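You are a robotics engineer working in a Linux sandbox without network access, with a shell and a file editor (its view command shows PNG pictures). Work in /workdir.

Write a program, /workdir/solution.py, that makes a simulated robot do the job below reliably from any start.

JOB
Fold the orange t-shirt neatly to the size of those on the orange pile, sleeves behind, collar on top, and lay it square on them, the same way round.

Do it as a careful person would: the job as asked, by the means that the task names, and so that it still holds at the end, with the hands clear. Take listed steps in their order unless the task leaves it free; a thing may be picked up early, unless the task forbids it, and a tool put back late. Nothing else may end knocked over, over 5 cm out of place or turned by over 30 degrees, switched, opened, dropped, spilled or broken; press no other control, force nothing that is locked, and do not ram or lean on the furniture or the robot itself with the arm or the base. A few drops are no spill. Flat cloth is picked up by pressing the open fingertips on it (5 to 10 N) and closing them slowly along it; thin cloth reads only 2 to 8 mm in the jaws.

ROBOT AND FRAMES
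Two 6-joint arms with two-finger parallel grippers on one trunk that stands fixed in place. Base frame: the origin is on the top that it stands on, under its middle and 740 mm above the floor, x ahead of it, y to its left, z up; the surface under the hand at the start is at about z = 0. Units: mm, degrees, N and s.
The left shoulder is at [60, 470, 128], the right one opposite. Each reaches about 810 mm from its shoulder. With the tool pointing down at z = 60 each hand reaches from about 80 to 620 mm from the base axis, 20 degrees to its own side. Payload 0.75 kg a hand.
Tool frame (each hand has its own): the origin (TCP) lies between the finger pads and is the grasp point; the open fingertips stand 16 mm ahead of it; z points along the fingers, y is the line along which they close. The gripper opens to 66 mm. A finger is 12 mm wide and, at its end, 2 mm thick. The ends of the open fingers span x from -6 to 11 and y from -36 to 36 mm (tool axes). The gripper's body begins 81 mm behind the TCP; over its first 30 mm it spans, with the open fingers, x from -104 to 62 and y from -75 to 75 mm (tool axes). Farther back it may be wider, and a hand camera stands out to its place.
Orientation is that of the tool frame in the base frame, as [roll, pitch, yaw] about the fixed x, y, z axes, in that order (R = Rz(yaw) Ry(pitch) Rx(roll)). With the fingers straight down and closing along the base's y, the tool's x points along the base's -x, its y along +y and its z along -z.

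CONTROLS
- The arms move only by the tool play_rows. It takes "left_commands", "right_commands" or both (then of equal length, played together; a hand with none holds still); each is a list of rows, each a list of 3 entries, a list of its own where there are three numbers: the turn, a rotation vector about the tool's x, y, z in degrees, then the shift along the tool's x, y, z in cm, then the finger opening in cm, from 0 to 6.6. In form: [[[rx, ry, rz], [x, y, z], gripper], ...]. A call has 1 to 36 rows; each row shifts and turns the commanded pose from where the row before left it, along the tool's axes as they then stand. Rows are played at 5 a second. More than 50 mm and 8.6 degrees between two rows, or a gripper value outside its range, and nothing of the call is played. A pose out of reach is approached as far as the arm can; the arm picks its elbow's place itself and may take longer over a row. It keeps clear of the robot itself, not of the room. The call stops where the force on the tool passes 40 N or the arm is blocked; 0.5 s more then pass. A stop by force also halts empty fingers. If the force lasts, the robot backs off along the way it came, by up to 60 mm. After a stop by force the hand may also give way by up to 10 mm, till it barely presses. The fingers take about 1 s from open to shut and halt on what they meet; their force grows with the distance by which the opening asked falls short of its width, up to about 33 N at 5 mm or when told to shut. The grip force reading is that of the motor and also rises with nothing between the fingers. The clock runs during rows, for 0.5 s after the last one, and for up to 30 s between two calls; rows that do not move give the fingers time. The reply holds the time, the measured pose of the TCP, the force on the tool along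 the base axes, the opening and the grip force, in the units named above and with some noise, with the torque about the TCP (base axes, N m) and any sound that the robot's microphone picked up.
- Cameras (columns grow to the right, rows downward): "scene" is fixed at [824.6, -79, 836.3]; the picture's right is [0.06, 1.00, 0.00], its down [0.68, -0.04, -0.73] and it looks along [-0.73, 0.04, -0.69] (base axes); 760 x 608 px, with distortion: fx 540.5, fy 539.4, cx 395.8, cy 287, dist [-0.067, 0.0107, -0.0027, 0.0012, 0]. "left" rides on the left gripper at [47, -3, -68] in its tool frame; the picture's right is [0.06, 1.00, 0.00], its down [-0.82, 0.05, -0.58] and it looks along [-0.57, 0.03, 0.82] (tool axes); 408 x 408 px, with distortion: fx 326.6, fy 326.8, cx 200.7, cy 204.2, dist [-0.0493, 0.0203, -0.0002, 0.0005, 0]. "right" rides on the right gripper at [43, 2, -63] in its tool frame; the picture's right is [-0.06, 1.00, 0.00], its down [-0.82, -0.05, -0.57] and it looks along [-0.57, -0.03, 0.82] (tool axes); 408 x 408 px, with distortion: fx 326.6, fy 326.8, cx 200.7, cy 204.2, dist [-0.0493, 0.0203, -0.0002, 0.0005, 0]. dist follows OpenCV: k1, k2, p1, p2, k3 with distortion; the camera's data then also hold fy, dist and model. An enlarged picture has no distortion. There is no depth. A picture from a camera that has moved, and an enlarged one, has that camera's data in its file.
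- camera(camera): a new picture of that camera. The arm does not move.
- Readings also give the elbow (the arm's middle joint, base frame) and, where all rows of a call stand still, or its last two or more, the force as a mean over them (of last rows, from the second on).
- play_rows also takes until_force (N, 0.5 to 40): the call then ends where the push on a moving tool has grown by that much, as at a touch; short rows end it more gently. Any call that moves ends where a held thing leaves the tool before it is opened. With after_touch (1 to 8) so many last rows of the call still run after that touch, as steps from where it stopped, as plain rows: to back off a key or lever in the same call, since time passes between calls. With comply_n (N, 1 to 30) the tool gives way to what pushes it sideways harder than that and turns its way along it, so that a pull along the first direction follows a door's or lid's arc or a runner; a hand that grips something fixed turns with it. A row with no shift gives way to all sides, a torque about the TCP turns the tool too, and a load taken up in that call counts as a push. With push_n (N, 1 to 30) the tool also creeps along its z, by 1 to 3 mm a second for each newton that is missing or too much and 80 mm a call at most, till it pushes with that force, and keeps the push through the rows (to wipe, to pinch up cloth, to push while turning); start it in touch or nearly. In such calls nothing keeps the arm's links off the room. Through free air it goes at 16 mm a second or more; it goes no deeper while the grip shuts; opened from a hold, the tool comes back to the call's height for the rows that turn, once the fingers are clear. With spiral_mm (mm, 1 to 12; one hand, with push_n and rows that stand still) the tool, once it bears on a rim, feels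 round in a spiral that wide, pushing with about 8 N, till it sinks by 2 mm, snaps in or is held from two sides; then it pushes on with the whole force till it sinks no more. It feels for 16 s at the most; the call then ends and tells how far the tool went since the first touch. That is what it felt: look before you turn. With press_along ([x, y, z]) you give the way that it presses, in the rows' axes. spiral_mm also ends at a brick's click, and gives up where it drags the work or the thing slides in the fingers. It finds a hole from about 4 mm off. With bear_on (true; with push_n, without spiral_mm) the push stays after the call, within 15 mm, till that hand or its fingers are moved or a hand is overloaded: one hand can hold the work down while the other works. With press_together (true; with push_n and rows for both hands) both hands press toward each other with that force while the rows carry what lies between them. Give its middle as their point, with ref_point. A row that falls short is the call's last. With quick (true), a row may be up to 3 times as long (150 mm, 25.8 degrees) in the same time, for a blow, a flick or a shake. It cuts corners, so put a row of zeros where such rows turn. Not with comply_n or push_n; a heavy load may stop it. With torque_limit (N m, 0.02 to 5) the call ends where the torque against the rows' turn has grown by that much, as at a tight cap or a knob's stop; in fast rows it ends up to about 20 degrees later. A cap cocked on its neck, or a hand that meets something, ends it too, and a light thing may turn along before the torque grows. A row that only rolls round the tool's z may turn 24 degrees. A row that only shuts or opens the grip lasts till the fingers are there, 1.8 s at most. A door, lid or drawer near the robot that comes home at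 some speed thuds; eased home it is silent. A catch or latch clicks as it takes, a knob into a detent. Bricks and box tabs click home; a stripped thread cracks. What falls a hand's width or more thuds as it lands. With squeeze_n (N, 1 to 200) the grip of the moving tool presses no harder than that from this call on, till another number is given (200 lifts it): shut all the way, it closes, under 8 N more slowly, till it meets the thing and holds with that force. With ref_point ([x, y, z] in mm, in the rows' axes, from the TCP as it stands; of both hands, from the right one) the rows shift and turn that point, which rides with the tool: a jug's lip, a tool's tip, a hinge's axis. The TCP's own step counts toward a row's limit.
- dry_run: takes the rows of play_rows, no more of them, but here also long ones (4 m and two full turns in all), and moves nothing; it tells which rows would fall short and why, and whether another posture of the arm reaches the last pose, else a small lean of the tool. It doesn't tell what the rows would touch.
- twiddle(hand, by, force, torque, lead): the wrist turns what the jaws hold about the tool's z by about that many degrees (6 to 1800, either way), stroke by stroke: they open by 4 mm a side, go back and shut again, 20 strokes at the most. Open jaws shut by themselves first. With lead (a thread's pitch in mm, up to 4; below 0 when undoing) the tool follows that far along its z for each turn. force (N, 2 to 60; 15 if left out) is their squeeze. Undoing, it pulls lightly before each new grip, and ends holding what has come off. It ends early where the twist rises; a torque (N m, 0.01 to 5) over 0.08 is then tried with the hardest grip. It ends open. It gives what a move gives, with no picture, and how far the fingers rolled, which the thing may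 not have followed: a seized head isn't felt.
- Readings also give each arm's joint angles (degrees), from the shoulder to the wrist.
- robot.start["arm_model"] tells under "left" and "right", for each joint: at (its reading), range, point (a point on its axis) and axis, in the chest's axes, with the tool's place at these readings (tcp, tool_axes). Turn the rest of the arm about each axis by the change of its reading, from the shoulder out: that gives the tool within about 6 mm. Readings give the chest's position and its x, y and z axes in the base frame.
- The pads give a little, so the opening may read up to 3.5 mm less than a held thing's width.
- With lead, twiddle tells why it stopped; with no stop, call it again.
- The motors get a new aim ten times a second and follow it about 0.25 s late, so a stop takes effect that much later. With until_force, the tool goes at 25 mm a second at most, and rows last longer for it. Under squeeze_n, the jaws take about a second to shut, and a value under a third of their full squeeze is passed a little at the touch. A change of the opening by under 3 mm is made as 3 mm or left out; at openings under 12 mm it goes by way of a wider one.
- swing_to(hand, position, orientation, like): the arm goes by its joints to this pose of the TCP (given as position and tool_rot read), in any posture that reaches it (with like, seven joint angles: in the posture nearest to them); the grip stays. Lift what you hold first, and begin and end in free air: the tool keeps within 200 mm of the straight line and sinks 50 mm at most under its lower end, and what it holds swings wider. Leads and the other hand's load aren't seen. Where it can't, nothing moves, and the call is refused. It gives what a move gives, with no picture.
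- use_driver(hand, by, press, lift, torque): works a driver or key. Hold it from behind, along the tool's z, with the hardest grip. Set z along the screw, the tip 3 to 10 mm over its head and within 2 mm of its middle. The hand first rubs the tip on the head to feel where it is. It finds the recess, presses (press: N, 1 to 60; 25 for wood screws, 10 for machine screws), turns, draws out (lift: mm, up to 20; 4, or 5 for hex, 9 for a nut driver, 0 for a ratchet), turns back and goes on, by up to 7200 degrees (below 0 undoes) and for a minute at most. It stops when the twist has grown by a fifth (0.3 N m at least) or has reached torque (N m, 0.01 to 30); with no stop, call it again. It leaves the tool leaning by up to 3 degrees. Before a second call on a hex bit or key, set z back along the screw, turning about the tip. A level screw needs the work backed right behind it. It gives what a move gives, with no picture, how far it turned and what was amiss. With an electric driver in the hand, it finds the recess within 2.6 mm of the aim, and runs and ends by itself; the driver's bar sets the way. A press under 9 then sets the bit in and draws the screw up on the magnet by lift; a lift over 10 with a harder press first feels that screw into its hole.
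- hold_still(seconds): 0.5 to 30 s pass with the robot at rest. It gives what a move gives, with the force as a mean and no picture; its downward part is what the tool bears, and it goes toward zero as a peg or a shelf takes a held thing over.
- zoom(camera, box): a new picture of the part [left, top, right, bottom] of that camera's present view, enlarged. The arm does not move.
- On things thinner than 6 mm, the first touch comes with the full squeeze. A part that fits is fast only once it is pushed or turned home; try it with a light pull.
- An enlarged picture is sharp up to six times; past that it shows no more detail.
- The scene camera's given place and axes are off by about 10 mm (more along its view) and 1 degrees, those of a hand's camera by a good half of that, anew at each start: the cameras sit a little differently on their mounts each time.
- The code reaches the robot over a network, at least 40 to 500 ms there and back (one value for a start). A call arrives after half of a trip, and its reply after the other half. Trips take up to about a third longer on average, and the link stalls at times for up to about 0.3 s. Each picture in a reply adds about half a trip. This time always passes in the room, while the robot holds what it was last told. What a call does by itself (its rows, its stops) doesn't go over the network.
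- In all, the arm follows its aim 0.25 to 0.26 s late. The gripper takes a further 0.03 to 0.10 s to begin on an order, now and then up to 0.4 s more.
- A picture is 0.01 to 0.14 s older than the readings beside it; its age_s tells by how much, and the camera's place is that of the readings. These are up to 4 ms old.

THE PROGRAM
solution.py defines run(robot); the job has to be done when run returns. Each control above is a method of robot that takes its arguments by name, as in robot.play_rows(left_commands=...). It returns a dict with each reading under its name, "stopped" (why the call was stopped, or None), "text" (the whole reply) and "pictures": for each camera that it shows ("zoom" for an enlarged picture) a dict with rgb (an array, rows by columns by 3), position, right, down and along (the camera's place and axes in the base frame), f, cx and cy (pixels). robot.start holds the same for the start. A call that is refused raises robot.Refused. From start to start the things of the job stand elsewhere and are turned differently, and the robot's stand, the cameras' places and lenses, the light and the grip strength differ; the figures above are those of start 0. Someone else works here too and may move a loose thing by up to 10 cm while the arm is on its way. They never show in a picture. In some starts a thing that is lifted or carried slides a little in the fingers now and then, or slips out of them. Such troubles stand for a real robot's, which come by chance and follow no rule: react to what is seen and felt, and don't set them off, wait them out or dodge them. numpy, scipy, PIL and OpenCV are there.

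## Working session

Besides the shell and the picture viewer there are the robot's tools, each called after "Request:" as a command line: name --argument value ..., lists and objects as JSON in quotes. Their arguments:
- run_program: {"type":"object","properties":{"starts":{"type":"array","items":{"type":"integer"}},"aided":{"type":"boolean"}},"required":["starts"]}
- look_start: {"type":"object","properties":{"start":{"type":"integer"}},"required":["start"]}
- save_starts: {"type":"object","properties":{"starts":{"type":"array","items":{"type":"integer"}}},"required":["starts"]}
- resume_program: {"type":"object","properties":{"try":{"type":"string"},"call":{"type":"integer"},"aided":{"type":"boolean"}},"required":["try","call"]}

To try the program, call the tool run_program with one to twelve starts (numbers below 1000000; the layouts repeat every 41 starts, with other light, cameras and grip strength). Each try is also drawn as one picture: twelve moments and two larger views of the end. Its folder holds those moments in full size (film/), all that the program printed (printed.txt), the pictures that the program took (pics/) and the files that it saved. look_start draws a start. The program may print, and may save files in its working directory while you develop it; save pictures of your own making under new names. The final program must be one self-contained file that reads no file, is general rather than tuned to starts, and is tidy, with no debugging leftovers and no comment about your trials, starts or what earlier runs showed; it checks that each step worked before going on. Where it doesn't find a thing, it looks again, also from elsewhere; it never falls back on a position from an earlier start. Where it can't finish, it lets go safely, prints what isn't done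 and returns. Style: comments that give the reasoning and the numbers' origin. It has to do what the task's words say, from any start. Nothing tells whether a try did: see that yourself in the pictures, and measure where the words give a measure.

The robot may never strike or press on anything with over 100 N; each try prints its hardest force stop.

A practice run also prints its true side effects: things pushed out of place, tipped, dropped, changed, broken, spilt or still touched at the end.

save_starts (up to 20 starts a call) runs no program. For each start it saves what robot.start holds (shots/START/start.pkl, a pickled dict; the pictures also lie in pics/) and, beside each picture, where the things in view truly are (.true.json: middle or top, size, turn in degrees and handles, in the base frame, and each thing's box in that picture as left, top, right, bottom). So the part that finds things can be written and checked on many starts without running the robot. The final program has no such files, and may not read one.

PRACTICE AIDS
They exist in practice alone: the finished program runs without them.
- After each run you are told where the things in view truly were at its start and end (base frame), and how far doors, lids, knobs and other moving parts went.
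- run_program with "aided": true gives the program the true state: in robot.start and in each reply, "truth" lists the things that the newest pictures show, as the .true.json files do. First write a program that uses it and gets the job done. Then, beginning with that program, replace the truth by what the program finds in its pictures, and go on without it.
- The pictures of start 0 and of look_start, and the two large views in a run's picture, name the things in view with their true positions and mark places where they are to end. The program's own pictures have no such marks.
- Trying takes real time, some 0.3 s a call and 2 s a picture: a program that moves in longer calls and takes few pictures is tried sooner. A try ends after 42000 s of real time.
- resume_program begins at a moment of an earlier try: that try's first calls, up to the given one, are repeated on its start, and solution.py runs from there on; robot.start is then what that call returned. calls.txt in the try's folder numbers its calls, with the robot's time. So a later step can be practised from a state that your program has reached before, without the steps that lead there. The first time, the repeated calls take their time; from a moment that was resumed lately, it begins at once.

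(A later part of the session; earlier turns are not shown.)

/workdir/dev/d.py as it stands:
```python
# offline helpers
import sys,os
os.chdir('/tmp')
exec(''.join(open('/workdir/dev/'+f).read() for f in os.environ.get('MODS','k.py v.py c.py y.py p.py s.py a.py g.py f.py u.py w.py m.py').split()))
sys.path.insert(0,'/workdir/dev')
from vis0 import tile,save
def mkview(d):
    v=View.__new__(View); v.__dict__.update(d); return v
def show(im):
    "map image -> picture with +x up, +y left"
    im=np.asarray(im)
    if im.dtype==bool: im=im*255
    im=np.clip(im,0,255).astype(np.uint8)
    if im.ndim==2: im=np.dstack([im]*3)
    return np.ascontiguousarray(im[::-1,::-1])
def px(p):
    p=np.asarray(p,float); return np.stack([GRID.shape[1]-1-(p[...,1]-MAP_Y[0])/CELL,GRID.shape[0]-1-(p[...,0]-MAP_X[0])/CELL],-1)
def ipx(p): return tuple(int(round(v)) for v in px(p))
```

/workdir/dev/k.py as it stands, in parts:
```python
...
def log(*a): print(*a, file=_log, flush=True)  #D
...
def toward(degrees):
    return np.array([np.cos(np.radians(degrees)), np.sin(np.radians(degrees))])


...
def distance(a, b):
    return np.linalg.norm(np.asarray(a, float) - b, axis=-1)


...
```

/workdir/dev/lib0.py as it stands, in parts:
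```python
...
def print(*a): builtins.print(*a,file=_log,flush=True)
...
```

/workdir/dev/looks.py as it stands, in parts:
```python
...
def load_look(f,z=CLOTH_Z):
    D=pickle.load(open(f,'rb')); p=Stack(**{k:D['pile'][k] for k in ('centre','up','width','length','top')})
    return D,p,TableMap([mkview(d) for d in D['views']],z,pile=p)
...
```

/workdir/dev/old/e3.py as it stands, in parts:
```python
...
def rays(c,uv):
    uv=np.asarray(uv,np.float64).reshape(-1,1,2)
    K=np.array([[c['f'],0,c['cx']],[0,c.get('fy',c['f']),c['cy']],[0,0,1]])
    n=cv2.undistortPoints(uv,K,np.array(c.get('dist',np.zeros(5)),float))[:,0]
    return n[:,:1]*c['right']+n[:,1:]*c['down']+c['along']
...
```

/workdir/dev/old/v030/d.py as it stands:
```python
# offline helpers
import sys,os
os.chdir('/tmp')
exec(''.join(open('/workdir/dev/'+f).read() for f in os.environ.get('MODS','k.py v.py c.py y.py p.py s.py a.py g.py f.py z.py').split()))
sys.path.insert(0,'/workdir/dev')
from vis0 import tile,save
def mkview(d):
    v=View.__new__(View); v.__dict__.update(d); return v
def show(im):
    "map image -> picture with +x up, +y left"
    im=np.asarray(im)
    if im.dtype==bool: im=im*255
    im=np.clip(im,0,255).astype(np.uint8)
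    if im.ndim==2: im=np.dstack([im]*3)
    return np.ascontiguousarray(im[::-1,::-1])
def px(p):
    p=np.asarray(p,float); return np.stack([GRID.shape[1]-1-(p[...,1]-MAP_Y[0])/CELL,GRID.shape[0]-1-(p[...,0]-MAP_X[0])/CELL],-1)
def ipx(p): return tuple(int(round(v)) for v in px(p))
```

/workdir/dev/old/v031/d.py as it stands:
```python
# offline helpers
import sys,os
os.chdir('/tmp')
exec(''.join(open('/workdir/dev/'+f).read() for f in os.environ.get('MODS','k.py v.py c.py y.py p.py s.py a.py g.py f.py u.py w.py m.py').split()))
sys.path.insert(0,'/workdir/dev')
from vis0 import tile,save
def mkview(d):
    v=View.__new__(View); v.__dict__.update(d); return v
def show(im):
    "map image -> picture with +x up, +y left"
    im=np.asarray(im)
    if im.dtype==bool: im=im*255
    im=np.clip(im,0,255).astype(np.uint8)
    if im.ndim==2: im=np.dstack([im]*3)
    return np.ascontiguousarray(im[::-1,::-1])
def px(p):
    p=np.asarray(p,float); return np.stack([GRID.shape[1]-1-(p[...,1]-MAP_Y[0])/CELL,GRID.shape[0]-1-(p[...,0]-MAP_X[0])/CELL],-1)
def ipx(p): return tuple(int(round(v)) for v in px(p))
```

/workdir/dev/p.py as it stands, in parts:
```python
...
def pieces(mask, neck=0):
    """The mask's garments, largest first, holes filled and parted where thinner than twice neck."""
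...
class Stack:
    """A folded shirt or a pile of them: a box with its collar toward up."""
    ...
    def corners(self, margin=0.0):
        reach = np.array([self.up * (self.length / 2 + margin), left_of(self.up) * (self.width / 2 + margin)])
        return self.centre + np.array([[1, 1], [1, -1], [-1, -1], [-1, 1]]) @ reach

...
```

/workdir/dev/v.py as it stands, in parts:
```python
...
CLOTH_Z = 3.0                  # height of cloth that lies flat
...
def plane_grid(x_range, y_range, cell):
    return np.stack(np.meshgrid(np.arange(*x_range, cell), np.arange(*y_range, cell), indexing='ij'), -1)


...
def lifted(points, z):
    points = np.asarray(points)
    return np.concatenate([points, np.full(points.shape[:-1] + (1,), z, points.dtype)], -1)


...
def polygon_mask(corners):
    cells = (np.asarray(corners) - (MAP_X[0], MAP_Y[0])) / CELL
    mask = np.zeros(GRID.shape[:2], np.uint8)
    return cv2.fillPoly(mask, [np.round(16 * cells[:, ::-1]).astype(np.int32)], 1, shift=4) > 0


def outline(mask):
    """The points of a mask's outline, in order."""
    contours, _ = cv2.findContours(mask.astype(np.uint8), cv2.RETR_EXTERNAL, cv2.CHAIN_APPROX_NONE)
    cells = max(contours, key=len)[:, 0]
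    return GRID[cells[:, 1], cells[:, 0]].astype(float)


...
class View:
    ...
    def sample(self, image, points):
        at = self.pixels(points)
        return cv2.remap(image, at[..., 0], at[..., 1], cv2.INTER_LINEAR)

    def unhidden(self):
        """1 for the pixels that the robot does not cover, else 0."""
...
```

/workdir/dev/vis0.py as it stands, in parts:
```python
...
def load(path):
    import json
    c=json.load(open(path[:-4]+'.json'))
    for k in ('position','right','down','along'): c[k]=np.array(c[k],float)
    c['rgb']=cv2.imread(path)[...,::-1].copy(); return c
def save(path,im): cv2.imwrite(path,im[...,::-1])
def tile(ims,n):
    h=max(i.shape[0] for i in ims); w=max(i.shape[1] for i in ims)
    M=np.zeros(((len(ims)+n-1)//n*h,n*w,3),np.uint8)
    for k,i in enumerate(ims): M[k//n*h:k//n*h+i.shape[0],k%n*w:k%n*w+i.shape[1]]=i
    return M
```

```bash
cd /workdir/dev; cat > brief.py <<'EOF'
import sys,glob,re
run=sys.argv[1]
for d in ([f'/workdir/runs/{run}_start{s}' for s in sys.argv[2:]] or sorted(glob.glob(f'/workdir/runs/{run}_*'))):
    out=[]
    for l in open(d+'/log.txt'):
        w=l.split()
        if l.startswith('LOOK'): out.append('['+w[1]+']')
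        elif l.startswith('CARRY'): out.append(w[1]+'('+''.join(h[0] for h in ('left','right') if h in l)+')')
        elif l.startswith('PUSH'): out.append('push'+(w[1][2] if w[1]!='None' else '-NONE'))
        elif l.startswith('  area'): out.append(f'a{w[1]} m{w[3][1:]} f{w[5]}')
        elif l.startswith('  flat?'): out.append('flaws'+w[2])
        elif l.startswith(('BLOCKED','MISF','GIVE','  folded','  LAID','  HOME','  NOTE')): out.append('<'+' '.join(l.split())[:50]+'>')
    print(d.split('_')[-1]+':',' '.join(out)); print()
EOF
python brief.py 031; tail -5 ../runs/031_start5/log.txt | cut -c1-250;  tail -5 ../runs/031_start35/log.txt | cut -c1-250; ls ../runs/031_start5; cat ../runs/031_start5/printed.txt | tail
```

```text
start0: [1] [2] pushr [3] pushl [4] pushr [5] a29 m.58 f-1 hang(l) [6] a44 m.61 f1 hang(l) [7] a54 m.73 f-1 ends(lr) [8] a103 m.93 f-1 cuffs(lr) [9] a111 m.94 f-1 across(lr) [10] a97 m.89 f-1 hem(lr) [11] flaws10 side+1(lr) [12] side-1(lr) [13] <MISFOLDED> pushr <BLOCKED stopped in row 4 (right hand): the force o> [14] pushr <GIVE UP the pile is not to be seen>

start1: [1] a29 m.51 f-1 hang(r) [2] a47 m.64 f1 hang(r) [3] a49 m.65 f-1 ends(lr) [4] a80 m.91 f1 ends(lr) [5] a87 m.96 f1 cuffs(lr) [6] a93 m.87 f-1 hem(lr) [7] flaws13 side-1(lr) [8] side+1(lr) [9] <MISFOLDED> <HOME True None [308.8 396.8 174.5]>

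start11: [1] a29 m.55 f1 hang(r) [2] a47 m.62 f1 hang(r) [3] a58 m.75 f1 ends(lr) [4] a103 m.92 f-1 cuffs(lr) [5] a112 m.96 f-1 across(lr) [6] a95 m.88 f-1 hem(lr) [7] flaws2 side-1(lr) <HOME True None [314.5 476.5 154.2]>

start12: [1] [2] pushr <BLOCKED stopped in row 2 (right hand): the force o> [3] pushr [4] pushr [5] pushr [6] a29 m.46 f1 hang(l) [7] a46 m.63 f-1 hang(l) [8] a45 m.62 f-1 ends(lr) [9] a94 m.93 f1 cuffs(lr) [10] a105 m.94 f-1 across(lr) [11] a95 m.85 f-1 hem(lr) [12] flaws3 side+1(lr) <BLOCKED right hand out of reach, approached as far> [13] side+1(l) [14] side-1(lr) [15] cross(lr) <BLOCKED the fingers caught no cloth> [16] cross(lr) [17] <folded 173 x 233 sticks 21 square 0.83 [152.1 0.1 > [18] pushr [19] transfer(lr) [20] <LAID off [9.3 0.9] 1.6> pushr <BLOCKED right hand out of reach, approached as far> [21] pushl [22] pushr [23] pushr [24] pushl <BLOCKED stopped in row 3 (left hand): the force on> [25] pushl <BLOCKED stopped in row 3 (left hand): the force on> <GIVE UP the pile is not to be seen>

start17: [1] [2] pushl [3] pushl [4] a29 m.46 f1 hang(r) [5] a41 m.57 f1 hang(r) [6] a52 m.66 f-1 ends(lr) [7] a103 m.93 f1 cuffs(lr) [8] a105 m.95 f-1 hem(lr) [9] flaws5 side+1(lr) [10] side-1(lr) [11] cross(lr) [12] <folded 185 x 219 sticks 13 square 0.87 [ 174.7 -6.> [13] pushl [14] transfer(lr) [15] <LAID off [6.1 3.6] -4.4> pushl [16] pushl [17] pushl [18] pushl [19] pushl [20] pushl [21] pushl [22] pushl [23] pushl <BLOCKED stopped in row 4 (left hand): the force on> [24] pushl <BLOCKED stopped in row 4 (left hand): the force on> [25] pushl [26] pushl <BLOCKED stopped in row 3 (left hand): the force on> [27] pushl <GIVE UP the pile is not to be seen>

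start2: [1] [2] pushl [3] a30 m.47 f1 hang(r) [4] a40 m.54 f-1 hang(r) [5] a43 m.60 f1 ends(lr) [6] a76 m.87 f-1 cuffs(lr) [7] a115 m.95 f-1 hem(lr) [8] flaws2 side+1(lr) [9] side-1(lr) [10] cross(lr) [11] <folded 186 x 238 sticks 8 square 0.88 [ 169. 3. -1> [12] pushl [13] pushl <BLOCKED stopped in row 4 (left hand): the force on> [14] pushl [15] transfer(lr) [16] <LAID off [-1.7 3.6] -2.4> pushl [17] pushl [18] pushl [19] <HOME True [306.6 345.1 152. ] [312.3 352.5 159.8]>

start20: [1] a30 m.47 f1 hang(l) [2] a47 m.65 f-1 hang(r) [3] a55 m.72 f-1 ends(lr) [4] a75 m.85 f-1 hem(lr) [5] flaws32 a118 m.90 f-1 hem(lr) [6] flaws18 side+1(lr) [7] side-1(lr) <HOME True None [329.4 548. 169.4]>

start27: [1] [2] pushr [3] pushl [4] pushr <BLOCKED stopped in row 2 (right hand): the force o> [5] pushr [6] pushr <BLOCKED stopped in row 3 (right hand): the force o> [7] pushr [8] a29 m.56 f-1 hang(l) [9] a47 m.65 f1 hang(l) [10] a56 m.71 f-1 ends(lr) [11] a104 m.95 f-1 cuffs(lr) [12] a110 m.94 f-1 across(lr) [13] a94 m.87 f-1 hem(lr) [14] flaws5 side+1(lr) [15] side-1(lr) [16] cross(lr) [17] <folded 208 x 222 sticks 14 square 0.85 [ 173.7 -25> [18] pushr [19] push-NONE push-NONE <HOME False [ 213.1 -251.2 12.5] [ 540.4 -108.3 146> <GIVE UP the pile cannot be brought within reach>

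start35: [1] [2]

start5: [1] [2]

start8: [1] a30 m.55 f1 hang(l) [2] a47 m.65 f-1 hang(r) [3] a72 m.83 f-1 hang(r) [4] a53 m.69 f-1 hang(r) [5] a53 m.73 f1 hang(r) [6] a57 m.72 f1 hang(r) [7] a50 m.67 f-1 hang(r) [8] a48 m.65 f1 hang(r) [9] a57 m.69 f1 ends(lr) [10] a104 m.94 f1 cuffs(lr) [11] a106 m.95 f-1 across(lr) [12] a91 m.87 f-1 hem(lr) [13] flaws10 side+1(lr) [14] side-1(lr) [15] <MISFOLDED> <HOME True None [ 318.2 410.2 -169.5]>

start9: [1] a30 m.48 f1 hang(r) [2] a43 m.59 f1 hang(r) [3] a53 m.67 f-1 ends(lr) [4] a68 m.81 f1 ends(lr) [5] a65 m.77 f1 ends(lr) [6] a65 m.77 f1 ends(lr) [7] hang(r) [8] a47 m.62 f1 ends(lr) [9] a92 m.94 f1 cuffs(lr) [10] a104 m.94 f-1 hem(lr) [11] flaws3 side+1(lr) <BLOCKED right hand out of reach, approached as far> [12] side-1(lr) [13] cross(lr) [14] <folded 178 x 231 sticks 20 square 0.84 [ 155.7 -8.> [15] [16] pushl [17] transfer(lr) [18] <LAID off [-2.6 4.5] -2.0> pushl [19] pushl [20] <HOME True [ 418.2 397.3 -173.5] [ 416.3 390. -166.>

  play t=157.9 rows 23 sim 5.3 real 3 l tip [253.9 243.3 449.4] err [-1.5  5.4 -0.5] F [-0.6  5.4 -7.8] w 65.9/0
  play t=158.8 rows 1 sim 0.9 real 1 l tip [254.  243.  449.8] err [-1.5  5.1 -0.2] F [ 0.4  5.  -8.4] w 65.9/0
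LOOK 2 pile 1 t 158.8 22:51 [([332.0, -153.0, 28.0], 73.0, 0.21)]
  seen [ 229.3  248.5 -177.5] 178 x 220 expected [ 230.7  249.  -177.2]
pile [ 229.3  248.5 -177.5] 178 x 220 edge 540.0 [array([ 225.,  249., -177.])]
  play t=149.3 rows 4 sim 1.9 real 1 r tip [288.  -23.4 410.1] err [-0.4  0.5 -9.5] F [-5.8 -5.3 -6.2] w 66.0/0
  play t=150.1 rows 1 sim 0.8 real 1 r tip [289.1 -22.  411.9] err [ 0.7  1.8 -7.9] F [-2.5 -1.6 -2.1] w 66.0/0
LOOK 2 pile 2 t 150.1 22:51 [([101.0, 145.0, 28.0], 73.0, 0.2)]
  seen [ 206.2 -169.9   32. ] 177 x 221 expected [ 206.4 -169.8   31.4]
pile [ 206.2 -169.9   32. ] 177 x 221 edge 638.0 [array([ 207., -169.,   31.]), array([ 210., -180.,   29.])]
calls.txt
film
film.png
log.txt
look01.pkl
look02.pkl
pics
printed.txt
solution.py
```

View /workdir/runs/031_start2/film.png

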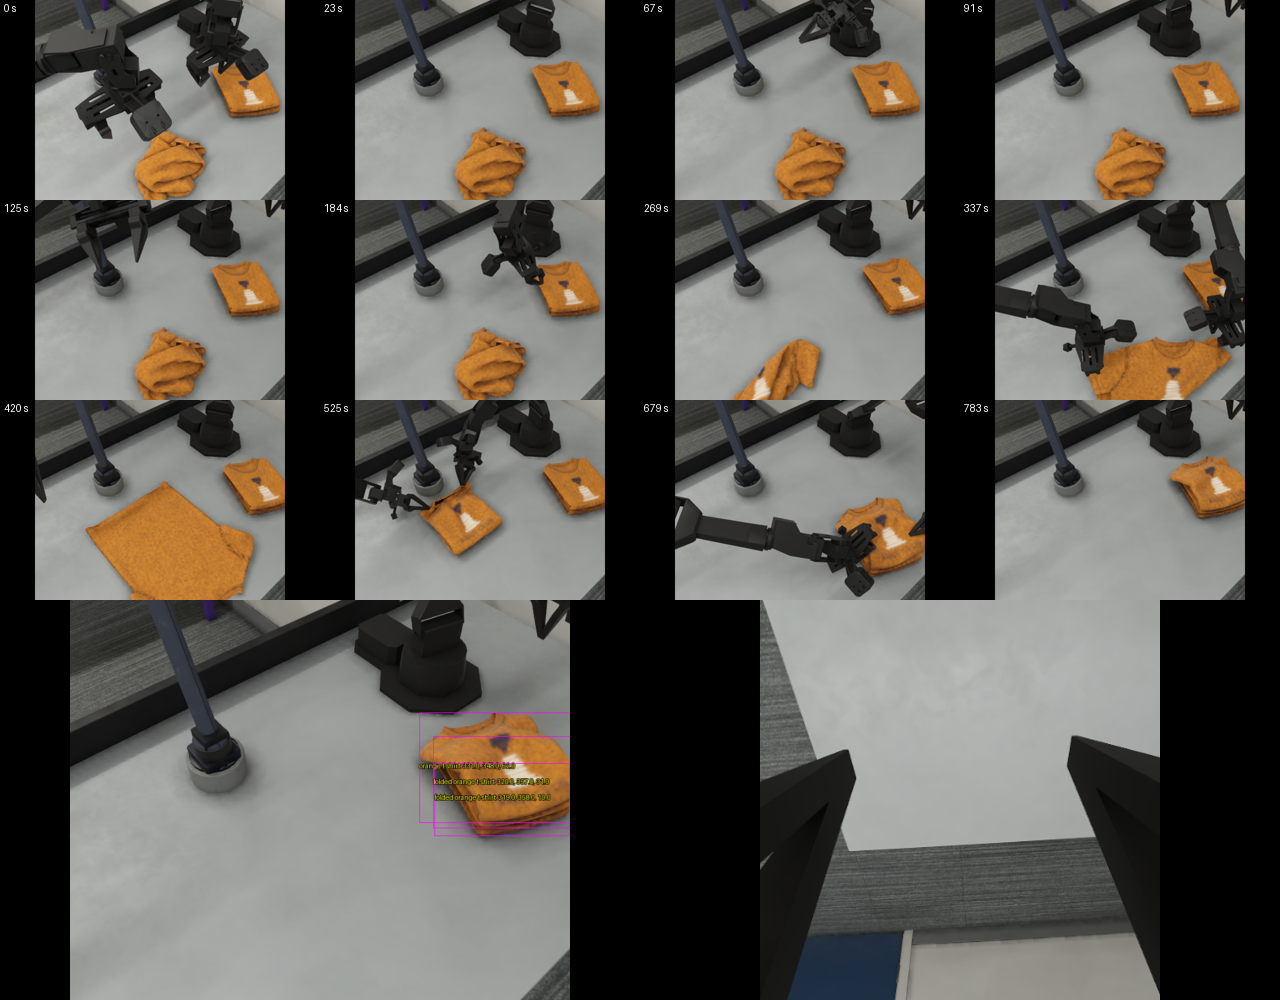

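```bash
cd /workdir/dev; cat big.py; tail -3 ../runs/031_start5/calls.txt | cut -c1-200; free -m
```

```text
exec(open('/workdir/dev/looks.py').read().split("if __name__")[0])
def fine(f,centre=None,half=270,cell=0.7,z=CLOTH_Z):
    D=pickle.load(open(f,'rb')); vs=[mkview(d) for d in D['views']]
    if centre is None:
        _,p,T=load_look(f); o=outline(pieces(T.orange&~polygon_mask(p.corners(14)))[0]); centre=(o.min(0)+o.max(0))/2
    P=lifted(plane_grid((-half,half),(-half,half),cell)+centre,z); acc=0; W=1e-9
    for v in vs:
        r=distance(P,v.position); w=((v.sample(v.unhidden().astype(np.float32),P)>0.99)*((v.position[2]-z)/r)**8*(400/r)**2)**3
        acc=acc+w[...,None]*v.sample(v.rgb,P); W=W+w
    im=show(acc/W[...,None])
    q=lambda p:tuple(int(a) for a in (im.shape[0]-1-(np.array(p[:2])-centre+half)/cell)[::-1])
    for t in D['truth'] or []:
        if 'own_corners' in t:
            for k,c in enumerate(t['own_corners']): cv2.circle(im,q(c),3,(255,0,0) if k<2 else (0,0,255),-1)
            cv2.circle(im,q(t['neck']),3,(0,160,0),-1)
    for g in D.get('marks',[]): cv2.drawMarker(im,q(g),(0,0,0),cv2.MARKER_CROSS,8)
    cv2.putText(im,f.split('runs/')[1][:-4],(3,14),0,.5,(255,0,0),1)
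    return im
if __name__=='__main__':
    # big.py cell half cols RUN_startS:look ...
    cell,half,cols=float(sys.argv[1]),float(sys.argv[2]),int(sys.argv[3]); ims=[]
    for a in sys.argv[4:]:
        d,ns=a.split(':')
        for n in ns.split(','):
            if n=='p':
                for f in sorted(glob.glob(f'/workdir/runs/{d}/pilelook*.pkl')): ims.append(fine(f,pickle.load(open(f,'rb'))['pile']['centre'],half,cell,55.))
            else: ims.append(fine(f'/workdir/runs/{d}/look{int(n):02d}.pkl',None,half,cell))
    save('/tmp/a.png',tile(ims,cols))
93 157.9 s play_rows
94 158.8 s play_rows
95 159.0 s camera
               total        used        free      shared  buff/cache   available
Mem:            3984         321        3719          13         136        3663
Swap:              0           0           0
```

```bash
cd /workdir/dev; cat > big.py <<'EOF'
exec(open('/workdir/dev/looks.py').read().split("if __name__")[0])
def fine(f,centre=None,half=270,cell=0.7):
    D=pickle.load(open(f,'rb')); vs=[mkview(d) for d in D['views']]; z=D.get('z',CLOTH_Z)
    if D.get('tag')=='pile':
        centre=D['centre']; z=min(z,55.)
        for t in D['truth'] or []:
            if 'folded' in t['name']: centre=np.array(t['centre'][:2])
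    if centre is None:
        _,p,T=load_look(f); o=outline(pieces(T.orange&~polygon_mask(p.corners(14)))[0]); centre=(o.min(0)+o.max(0))/2
    P=lifted(plane_grid((-half,half),(-half,half),cell)+centre,z); acc=0; W=1e-9
    for v in vs:
        r=distance(P,v.position); w=((v.sample(v.unhidden().astype(np.float32),P)>0.99)*((v.position[2]-z)/r)**8*(400/r)**2)**3
        acc=acc+w[...,None]*v.sample(v.rgb,P); W=W+w
    im=show(acc/W[...,None])
    q=lambda p:tuple(int(a) for a in (im.shape[0]-1-(np.array(p[:2])-centre+half)/cell)[::-1])
    for t in D['truth'] or []:
        if 'own_corners' in t:
            for k,c in enumerate(t['own_corners']): cv2.circle(im,q(c),3,(255,0,0) if k<2 else (0,0,255),-1)
            cv2.circle(im,q(t['neck']),3,(0,160,0),-1)
        if 'folded' in t['name']:
            cv2.polylines(im,[np.int32([q(c) for c in Stack(np.array(t['centre'][:2]),toward(t['yaw']+90.),189,229,0).corners()])],True,(0,255,255) if t['centre'][2]>20 else (0,120,120),1)
    if D.get('tag')!='pile':
        for g in D.get('marks',[]): cv2.drawMarker(im,q(g),(0,0,0),cv2.MARKER_CROSS,8)
    cv2.putText(im,f.split('runs/')[1][:-4].replace('_start',' ').replace('/look',':')+' '+str(D.get('tag')),(3,14),0,.5,(255,0,0),1)
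    return im
if __name__=='__main__':
    # big.py cell half cols RUN_startS:look ...
    cell,half,cols=float(sys.argv[1]),float(sys.argv[2]),int(sys.argv[3]); ims=[]
    for a in sys.argv[4:]:
        d,ns=a.split(':')
        for n in ns.split(','): ims.append(fine(f'/workdir/runs/{d}/look{int(n):02d}.pkl',None,half,cell))
    save('/tmp/a.png',tile(ims,cols))
EOF
python big.py 0.85 170 4 031_start2:11,16,19 031_start27:17 031_start9:14,18,20 031_start12:17,20 031_start17:12,15,17
```

```text
(no output)
```

View /tmp/a.png

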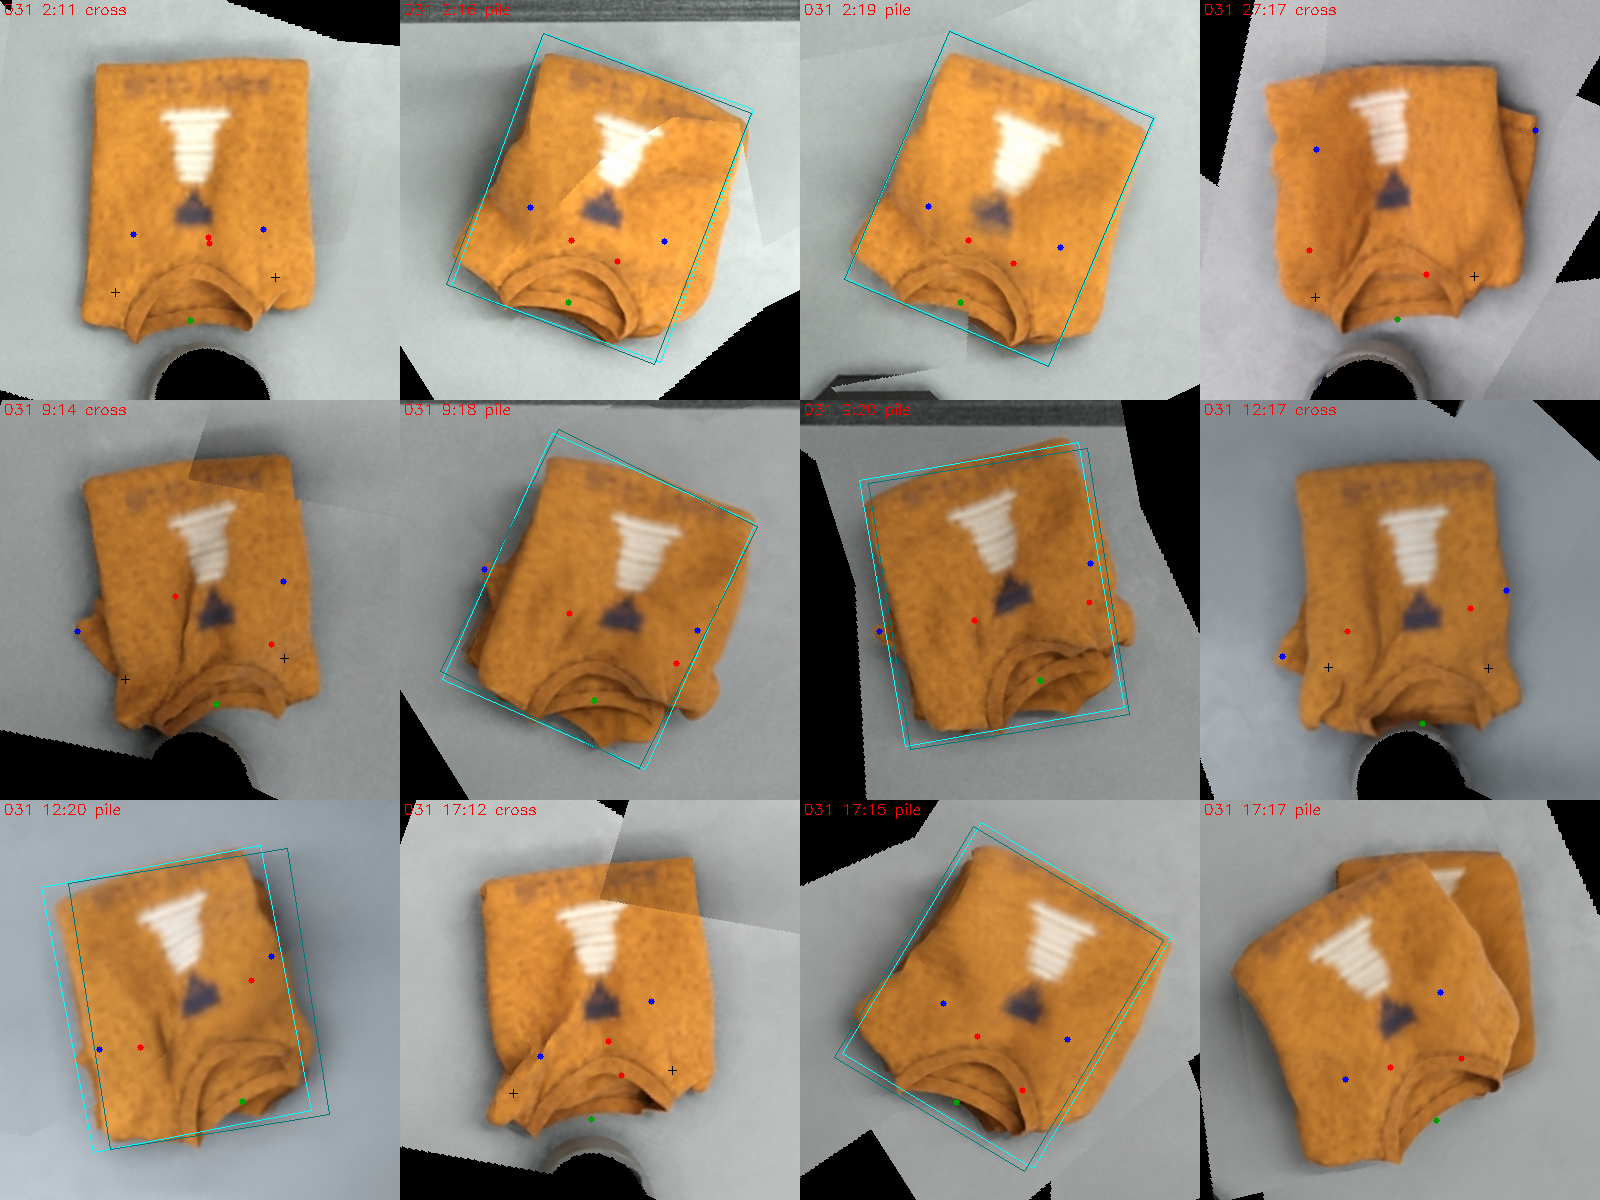

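```bash
cd /workdir/dev; python big.py 2.1 280 6 031_start2:8,9,10 031_start27:14,15,16 031_start9:11,12,13 031_start12:12,14,15 031_start17:9,10,11 031_start1:7,8,9 031_start0:11,12,13 031_start8:13,14,15 031_start20:4,5,6,7 031_start11:7 031_start12:13
```

```text
(no output)
```

View /tmp/a.png

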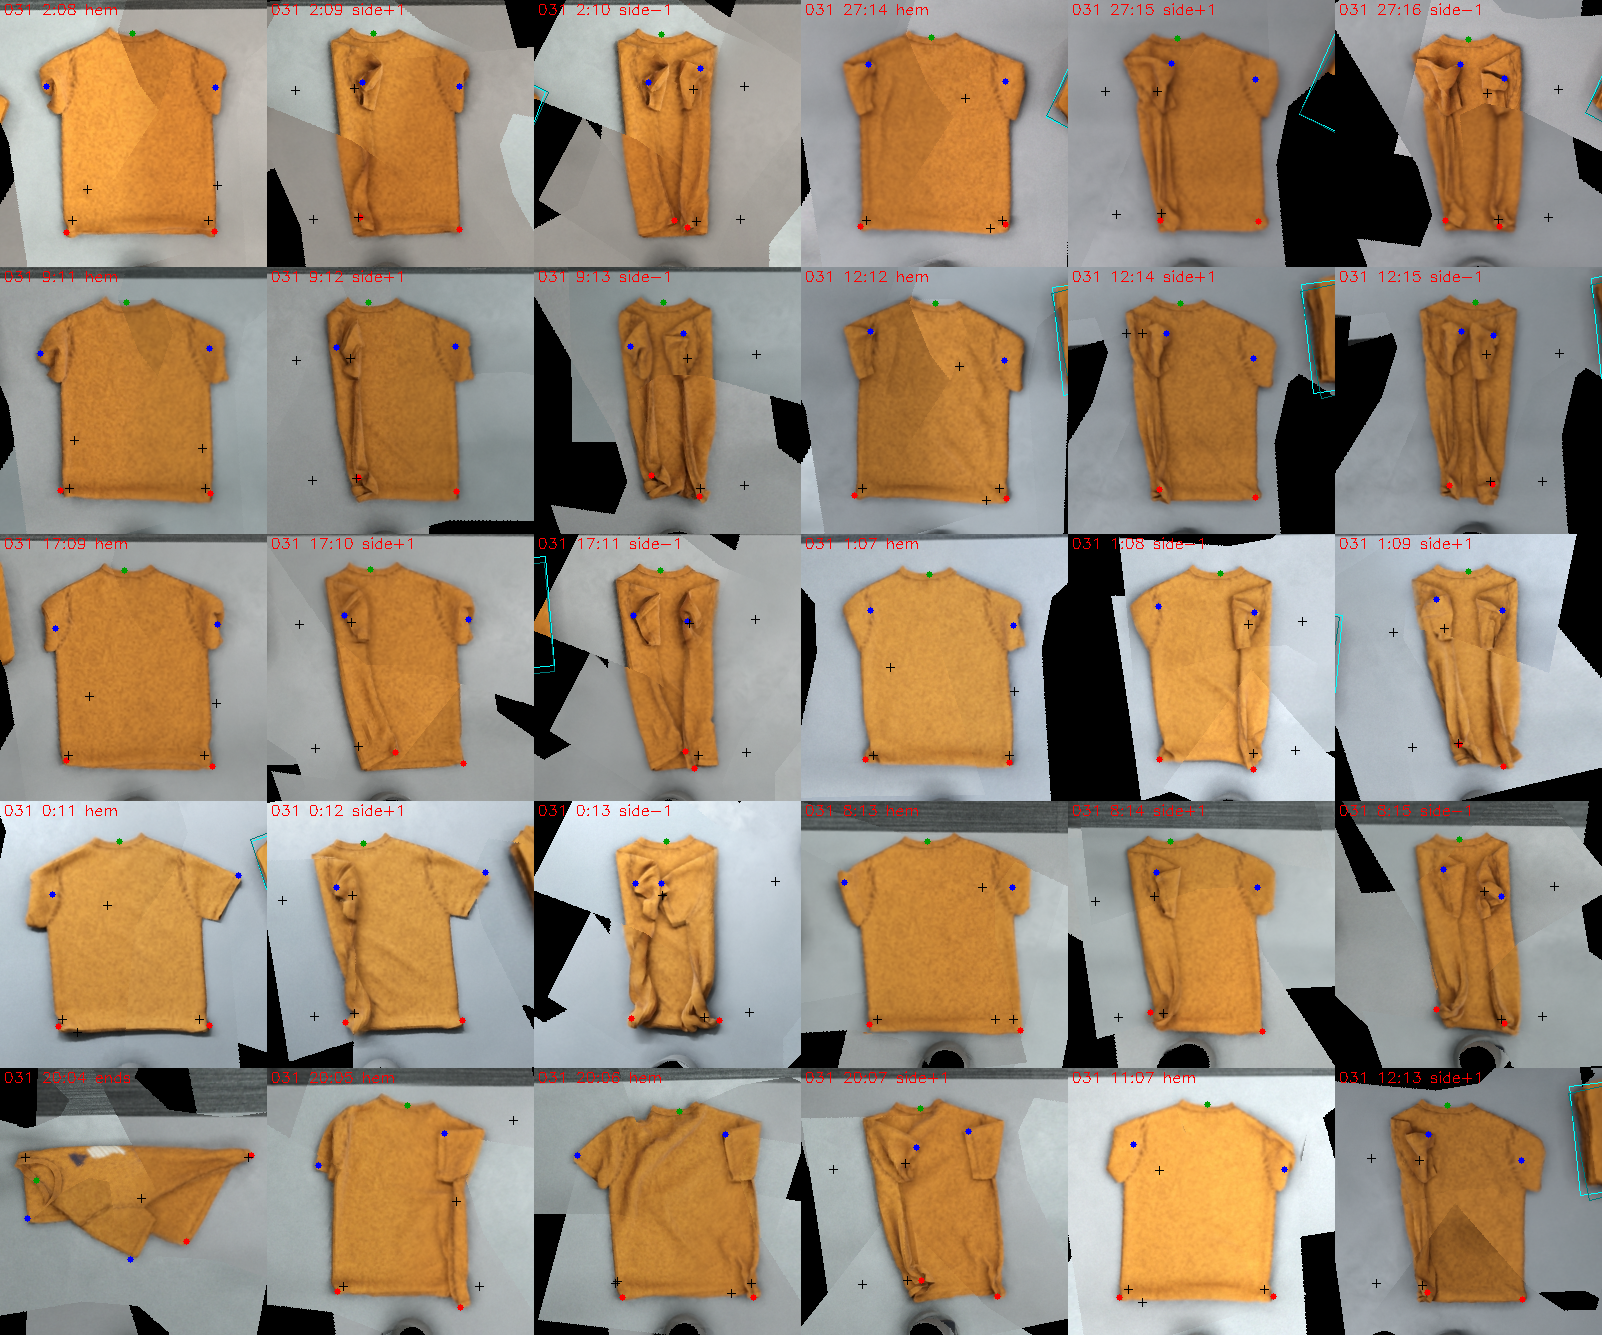

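```bash
cd /workdir/runs; for s in 2 27 9 12 17 1 0 8; do echo "== $s"; grep -E "flat\?|  shoulders|  side " 031_start$s/log.txt | sed -e 's/over.*//' -e 's/np.float64//g' -e 's/array//g' -e 's/\[None, None\]//' -e 's/  */ /g' | cut -c1-170; done
```

```text
== 2
 flat? flaws 2 [106.4 -0.5] 1.8254205191891535 
 side 1 hem_x 33 [106.4 -0.5] 1.8 
 side 1 hem_x 29 [97.7 2. ] 2.8 
 side -1 hem_x 27 [97.7 2. ] 2.8 
 side -1 hem_x 29 [93. 2.1] 1.7 
 shoulders [(232.0), (221.0)] [92.9 6. ] 0.6107542957979741 [([ 68., 83., 92., 90., 95., 99., 100.]), ([ 83., 86., 91., 91., 92., 98., 107.])]
== 27
 flat? flaws 5 [100.9 -5.5] 0.5975651722012684 
 side 1 hem_x 47 [100.9 -5.5] 0.6 
 side 1 hem_x 46 [92.1 -7.1] 3.2 
 side -1 hem_x 38 [92.1 -7.1] 3.2 
 side -1 hem_x 44 [87.2 -7.2] 2.1 
 shoulders [(228.0), (222.0)] [ 88.1 -23.7] 5.148869748159257 [([ 82., 86., 96., 100., 102., 108., 114.]), ([ 72., 86., 96., 102., 104., 109., 110.])]
== 9
 flat? flaws 3 [101. -2.9] 2.2324480084466876 
 side 1 hem_x 52 [101. -2.9] 2.2 
 side 1 hem_x 40 [92.1 -2.5] 3.4 
 side -1 hem_x 30 [92.1 -2.5] 3.4 
 side -1 hem_x 33 [87.5 -2.6] 2.6 
 shoulders [(231.0), (224.0)] [ 88. -10.8] 4.454345937109981 [([72., 80., 89., 90., 94., 94., 97.]), ([58., 75., 91., 94., 91., 95., 98.])]
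== 12
 flat? flaws 3 [101.5 -1.1] -1.4116623747166461 
 side 1 hem_x 43 [101.5 -1.1] -1.4 
 side 1 hem_x 41 [96.2 -0.3] 0.2 
 side 1 hem_x 37 [98.2 -0.6] 0.2 
 side -1 hem_x 37 [98.2 -0.6] 0.2 
 side -1 hem_x 27 [87.5 -0.4] -1.7 
 shoulders [(223.0), (227.0)] [87.7 0.8] 0.5197253440973661 [([ 59., 67., 82., 89., 89., 94., 100.]), ([ 64., 74., 81., 88., 92., 97., 100.])]
 shoulders [(219.0), (226.0)] [87.8 -4.2] 2.2742534793454965 [([65., 70., 79., 87., 89., 95., 99.]), ([ 60., 73., 80., 84., 90., 96., 100.])]
== 17
 flat? flaws 5 [103.5 -0.9] 2.0619231629365298 
 side 1 hem_x 43 [103.5 -0.9] 2.1 
 side 1 hem_x 29 [95.8 0.4] 3.2 
 side -1 hem_x 27 [95.8 0.4] 3.2 
 side -1 hem_x 34 [90.7 0.3] 2.7 
 shoulders [(229.0), (218.0)] [90.9 -2.1] 3.4742732221742507 [([ 63., 79., 91., 92., 95., 100., 103.]), ([ 86., 84., 88., 90., 93., 102., 112.])]
== 1
 flat? flaws 13 [98.2 4.2] 3.125489924479308 
 side -1 hem_x 34 [98.2 4.2] 3.1 
 side -1 hem_x 46 [ 93.6 -18.6] 5.1 
 side 1 hem_x 62 [ 93.6 -18.6] 5.1 
 side 1 hem_x 44 [ 90.5 -18.6] 5.9 
 shoulders [(234.0), (219.0)] [ 90.7 -19.4] 7.2607587780154335 [([ 68., 75., 89., 95., 93., 106., 98.]), ([ 56., 79., 88., 89., 96., 106., 109.])]
== 0
 flat? flaws 10 [89.6 -5.2] 4.130475605985489 
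 side 1 hem_x 58 [89.6 -5.2] 4.1 
 side 1 hem_x 57 [ 80.7 -10.4] 6.9 
 side -1 hem_x 39 [ 80.7 -10.4] 6.9 
 side -1 hem_x 53 [ 71.4 -11.2] 4.1 
 shoulders [(226.0), (225.0)] [70.4 2.7] 2.8754902812722913 [([ 97., 90., 86., 97., 95., 100., 104.]), ([ 80., 81., 91., 92., 94., 99., 106.])]
== 8
 flat? flaws 10 [47.8 -3.1] 4.7939867172249 
 side 1 hem_x 59 [47.8 -3.1] 4.8 
 side 1 hem_x 54 [41.5 7.1] 4.4 
 side -1 hem_x 34 [41.5 7.1] 4.4 
 side -1 hem_x 35 [35.6 6.7] 3.3 
 shoulders [(227.0), (224.0)] [ 37.3 -14.3] 6.967834260079968 [([81., 85., 88., 91., 93., 95., 93.]), ([83., 89., 88., 87., 91., 95., 98.])]
```

```bash
cd /workdir/dev; python big.py 1.0 235 4 031_start2:9,10 031_start27:15,16 031_start9:12,13 031_start12:15 031_start17:11 ; python - <<'EOF'
from PIL import Image
im=Image.open('/tmp/a.png'); print(im.size)
EOF
cd ../runs; for s in 2 27 9 17; do echo "== $s"; grep -A9 -m1 "CARRY side" 031_start$s/log.txt | sed -e 's/np.float64//g' -e 's/array//g' -e 's/  */ /g' | cut -c1-230 | tail -n +1; done
```

```text
(1880, 940)
== 2
CARRY side+1 0.70 {'right': (([ 134.6, 151.5, 0. , -178.2]), ([ 137.6, 56.9, 14. , -178.2])), 'left': (([ 405.5, 189.2, 0. , -178.2]), ([ 409.5, 65.6, 14. , -178.2]))}
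 play t=427.1 rows 17 sim 4.8 real 4 r tip [135.9 148.4 87.5] err [ 1. -3. 2.5] F [-0.8 -5.3 1.4] w 36.0/0
 play t=432.6 rows 24 sim 5.5 real 4 l tip [405.9 186.5 91.8] err [ 0.1 -2.5 6.9] F [ 0.1 -1.1 2. ] w 35.7/0
 play t=433.9 rows 2 sim 1.3 real 5 l tip [405.9 186.6 33. ] err [ 0.2 -2.4 5.2] F [0.4 0. 2.9] w 35.7/0 r tip [134.5 147. 25.2] err [-0.4 -4.2 -2.8] F [ -0.3 -11. 0.2] w 36.0/0
 play t=435.2 rows 3 sim 1.3 real 18 l tip [404.1 188.6 3.8] err [ 2.4 -6. 12.1] F [ 0.1 -0.7 14.3] w 35.4/0 r tip [134.1 151.3 4.4] err [-0.3 0.2 4.6] F [0.8 2.7 3.5] w 36.0/0
 play t=436.9 rows 1 sim 1.7 real 41 l tip [403.7 184.8 4.7] err [ 1.9 -9.6 13.1] F [-1. -1.1 10.4] w 5.1/33 r tip [137.6 150.8 4.3] err [ 3.2 -0.3 4.5] F [0.7 5.9 5.9] w 2.7/33
pinched [('right', ([137.6, 150.8, 4.3]), ([134.6, 151.5, 0. ]), 2.7), ('left', ([403.7, 184.8, 4.7]), ([405.5, 189.2, -0. ]), 5.1)]
 play t=440.2 rows 13 sim 3.3 real 69 l tip [409.6 61.5 18.6] err [ 0.1 -4. 4.7] F [ 1.3 -2.6 1.9] w 4.8/33 r tip [140. 56.4 15.4] err [ 2.2 -0.5 1.7] F [1.3 3.6 0.8] w 2.7/33
 play t=441.7 rows 1 sim 1.5 real 37 l tip [409.2 62.2 17.6] err [-0.3 -3.3 3.7] F [-4.7 6.2 0.1] w 19.7/0 r tip [140.2 57. 15.8] err [2.4 0.1 2.1] F [0.3 1.2 0.7] w 19.4/0
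 play t=443.4 rows 5 sim 1.7 real 35 l tip [408.2 58.1 69.4] err [0.8 0.7 1.9] F [-8. 11. -1.1] w 19.7/0 r tip [147.3 41. 88.5] err [ -3.6 -3. -12.8] F [-0.2 -1. -3.4] w 19.7/0
== 27
CARRY side+1 0.70 {'right': (([ 146.4, 147. , 0. , -179.4]), ([ 147.3, 53.5, 14. , -179.4])), 'left': (([ 404.1, 171.7, 0. , -179.4]), ([ 405.3, 61.8, 14. , -179.4]))}
 play t=736.9 rows 17 sim 5.6 real 3 r tip [150.2 145.8 79.1] err [ 3.7 -1. -5.9] F [ 0.4 -6.8 0.1] w 35.5/0
 play t=742.6 rows 24 sim 5.7 real 4 l tip [407. 168. 83.6] err [ 3. -3.8 -1.4] F [ 1.5 -0.7 4.5] w 36.0/0
 play t=743.9 rows 2 sim 1.3 real 5 l tip [406.5 168.8 27.5] err [ 2.4 -3. -0.6] F [ 0.5 -0.7 2.1] w 36.0/0 r tip [149.2 145.7 20.3] err [ 2.6 -1. -7.7] F [ -1.8 -15.1 -0.6] w 35.5/0
 play t=745.4 rows 3 sim 1.5 real 19 l tip [402.4 172. 3.2] err [ 4.4 -5.7 5.7] F [ 1.7 -1.9 14.4] w 35.8/0 r tip [148.7 146.3 3.8] err [ 5.8 2.9 -0.9] F [0.6 9.5 8. ] w 35.5/0
 play t=751.3 rows 1 sim 5.9 real 69 l tip [401. 169.9 3.6] err [ 3. -7.8 6.1] F [-1.4 -0.2 10.8] w 3.5/27 r tip [147.3 146.3 3.8] err [ 4.3 2.8 -0.9] F [1.2 8.7 7.6] w 4.2/6
pinched [('right', ([147.3, 146.3, 3.8]), ([146.4, 147. , -0. ]), 4.2), ('left', ([401. , 169.9, 3.6]), ([404.1, 171.7, -0. ]), 3.5)]
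 play t=754.5 rows 12 sim 3.2 real 46 l tip [407. 60.5 6.4] err [ 2.1 -1.4 -7.7] F [ 4.3 -6.6 3.5] w 3.5/27 r tip [151.4 55.2 11.9] err [ 4. 1.7 -2. ] F [2.2 2.3 2.4] w 4.0/5
 play t=756.3 rows 1 sim 1.8 real 28 l tip [406.7 61.3 8.1] err [ 1.8 -0.7 -6. ] F [-3.6 4.8 2.7] w 19.8/0 r tip [149.4 57.7 14.7] err [2.1 4. 0.7] F [0.6 2. 6.5] w 19.2/0
 play t=758.5 rows 5 sim 2.2 real 21 l tip [408. 54.4 59.3] err [ 5.4 0.4 -8.4] F [-4.2 7.7 0.5] w 20.5/0 r tip [159.3 39.1 83.8] err [ -1. -1. -17.5] F [-1.2 -0.5 -3.9] w 20.0/0
== 9
CARRY side+1 0.70 {'right': (([ 147. , 151. , 0. , -177.8]), ([ 150.7, 57. , 14. , -177.8])), 'left': (([ 398.9, 183.9, 0. , -177.8]), ([ 403.3, 70.8, 14. , -177.8]))}
 play t=596.5 rows 17 sim 4.7 real 2 r tip [151.7 148. 83.6] err [ 4.5 -2.7 -1.6] F [ -0.8 -15.2 -2.2] w 35.9/0
 play t=602.0 rows 24 sim 5.5 real 3 l tip [399.6 182.2 91.5] err [ 0.6 -1.6 6.6] F [-0.8 -0.6 1.5] w 35.9/0
 play t=603.1 rows 2 sim 1.1 real 2 l tip [400.2 181.4 35.6] err [ 1.2 -2.4 7.6] F [ 1. -0.7 2.1] w 35.9/0 r tip [148.6 151.6 25.5] err [ 1.3 0.7 -2.7] F [ -1.9 -12.5 -1.6] w 35.9/0
 play t=604.4 rows 3 sim 1.3 real 8 l tip [398.6 183.4 3.4] err [ 4.4 -5.8 14.1] F [ 0. -0.2 14.2] w 35.6/0 r tip [147.5 149.3 3.3] err [2.7 3.6 3.7] F [ 0.3 12.3 7.2] w 35.9/0
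 play t=610.0 rows 1 sim 5.6 real 83 l tip [398.5 179.5 3.7] err [ 4.2 -9.5 14.5] F [ 0. -1.7 10.9] w 7.0/7 r tip [153.9 147.3 3.6] err [9. 1.7 4. ] F [ 1.1 -4. 4.1] w 3.9/4
pinched [('right', ([153.9, 147.3, 3.6]), ([147., 151., -0.]), 3.9), ('left', ([398.5, 179.5, 3.7]), ([398.9, 183.9, 0. ]), 7.0)]
 play t=613.7 rows 15 sim 3.7 real 40 l tip [404.5 70.4 17.3] err [ 1.1 -0.3 3.4] F [-5.4 8.3 1.5] w 6.5/5 r tip [154.2 57.6 15.5] err [3.3 0.5 1.7] F [0.5 0.4 1.3] w 3.4/4
 play t=615.1 rows 1 sim 1.4 real 16 l tip [404.3 71.4 17.9] err [1. 0.6 3.9] F [-5.5 7.7 -0.7] w 20.3/0 r tip [153.6 58.2 16.3] err [2.7 1.1 2.4] F [0.3 0.1 2.3] w 19.5/0
 play t=616.6 rows 5 sim 1.5 real 15 l tip [402.2 59.8 43.4] err [2.9 0. 2.2] F [-4.2 7.6 -0.9] w 20.3/0 r tip [161.9 42. 55.4] err [ -1.4 -1.7 -46.7] F [-0.7 -0.8 -3.5] w 19.5/0
== 17
CARRY side+1 0.70 {'right': (([ 141.1, 151.5, 0. , -177.9]), ([ 144.4, 60.3, 14. , -177.9])), 'left': (([ 402.1, 183.9, 0. , -177.9]), ([ 406. , 74.7, 14. , -177.9]))}
 play t=483.1 rows 17 sim 5.2 real 3 r tip [145.5 148.9 79.6] err [ 4.3 -2. -5.3] F [ 0.3 -9.8 -1.2] w 36.1/0
 play t=488.7 rows 23 sim 5.6 real 4 l tip [400.7 182.1 90.6] err [-1.5 -1.7 5.5] F [-0.3 -0.4 2. ] w 35.4/0
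 play t=489.9 rows 2 sim 1.2 real 1 l tip [401.7 181.2 34.1] err [-0.5 -2.5 6.1] F [0.1 0.6 3.2] w 35.4/0 r tip [142.4 148.2 23.7] err [ 1.1 -2.8 -4.2] F [ -0.7 -16.2 -1.6] w 36.1/0
 play t=491.4 rows 3 sim 1.5 real 11 l tip [400.1 182.1 3.5] err [ 1.2 -7.3 12.5] F [ 0.6 -0.2 12.9] w 35.2/0 r tip [142.4 148.6 -0.6] err [ 3.1 -0.9 -1.8] F [-0.5 5.1 3.1] w 35.9/0
 play t=494.8 rows 1 sim 3.4 real 67 l tip [400.9 178.6 3.7] err [ 1.7 -10.7 12.5] F [ 2.1 -3.7 12. ] w 3.2/33 r tip [149. 148.1 -1.1] err [ 9.5 -1.3 -2.2] F [1.6 5.8 4.4] w 3.0/34
pinched [('right', ([149. , 148.1, -1.1]), ([141.1, 151.5, -0. ]), 3.0), ('left', ([400.9, 178.6, 3.7]), ([402.1, 183.9, -0. ]), 3.2)]
 play t=498.5 rows 14 sim 3.7 real 60 l tip [404.3 74.5 16.9] err [-1.6 0.1 2.8] F [-7.4 11.2 0.1] w 3.2/34 r tip [148.6 58.4 11.7] err [ 4.4 -1.4 -1.7] F [1.8 3.2 1.1] w 2.8/33
 play t=504.4 rows 1 sim 5.9 real 96 l tip [406.1 75.1 16.6] err [0.1 0.5 2.6] F [-4.5 7. 0.7] w 20.2/0 r tip [148.1 58.5 12.1] err [ 3.9 -1.3 -1.4] F [0.2 0.5 1.7] w 19.6/0
 play t=506.6 rows 5 sim 2.2 real 24 l tip [402.8 64.4 64.8] err [ 1. 0.8 -1.4] F [-4.7 8.9 -2.2] w 20.2/0 r tip [157.1 42.5 84.2] err [ -0.6 -5.1 -16.8] F [-0.8 -1.2 -3.5] w 19.8/0
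```

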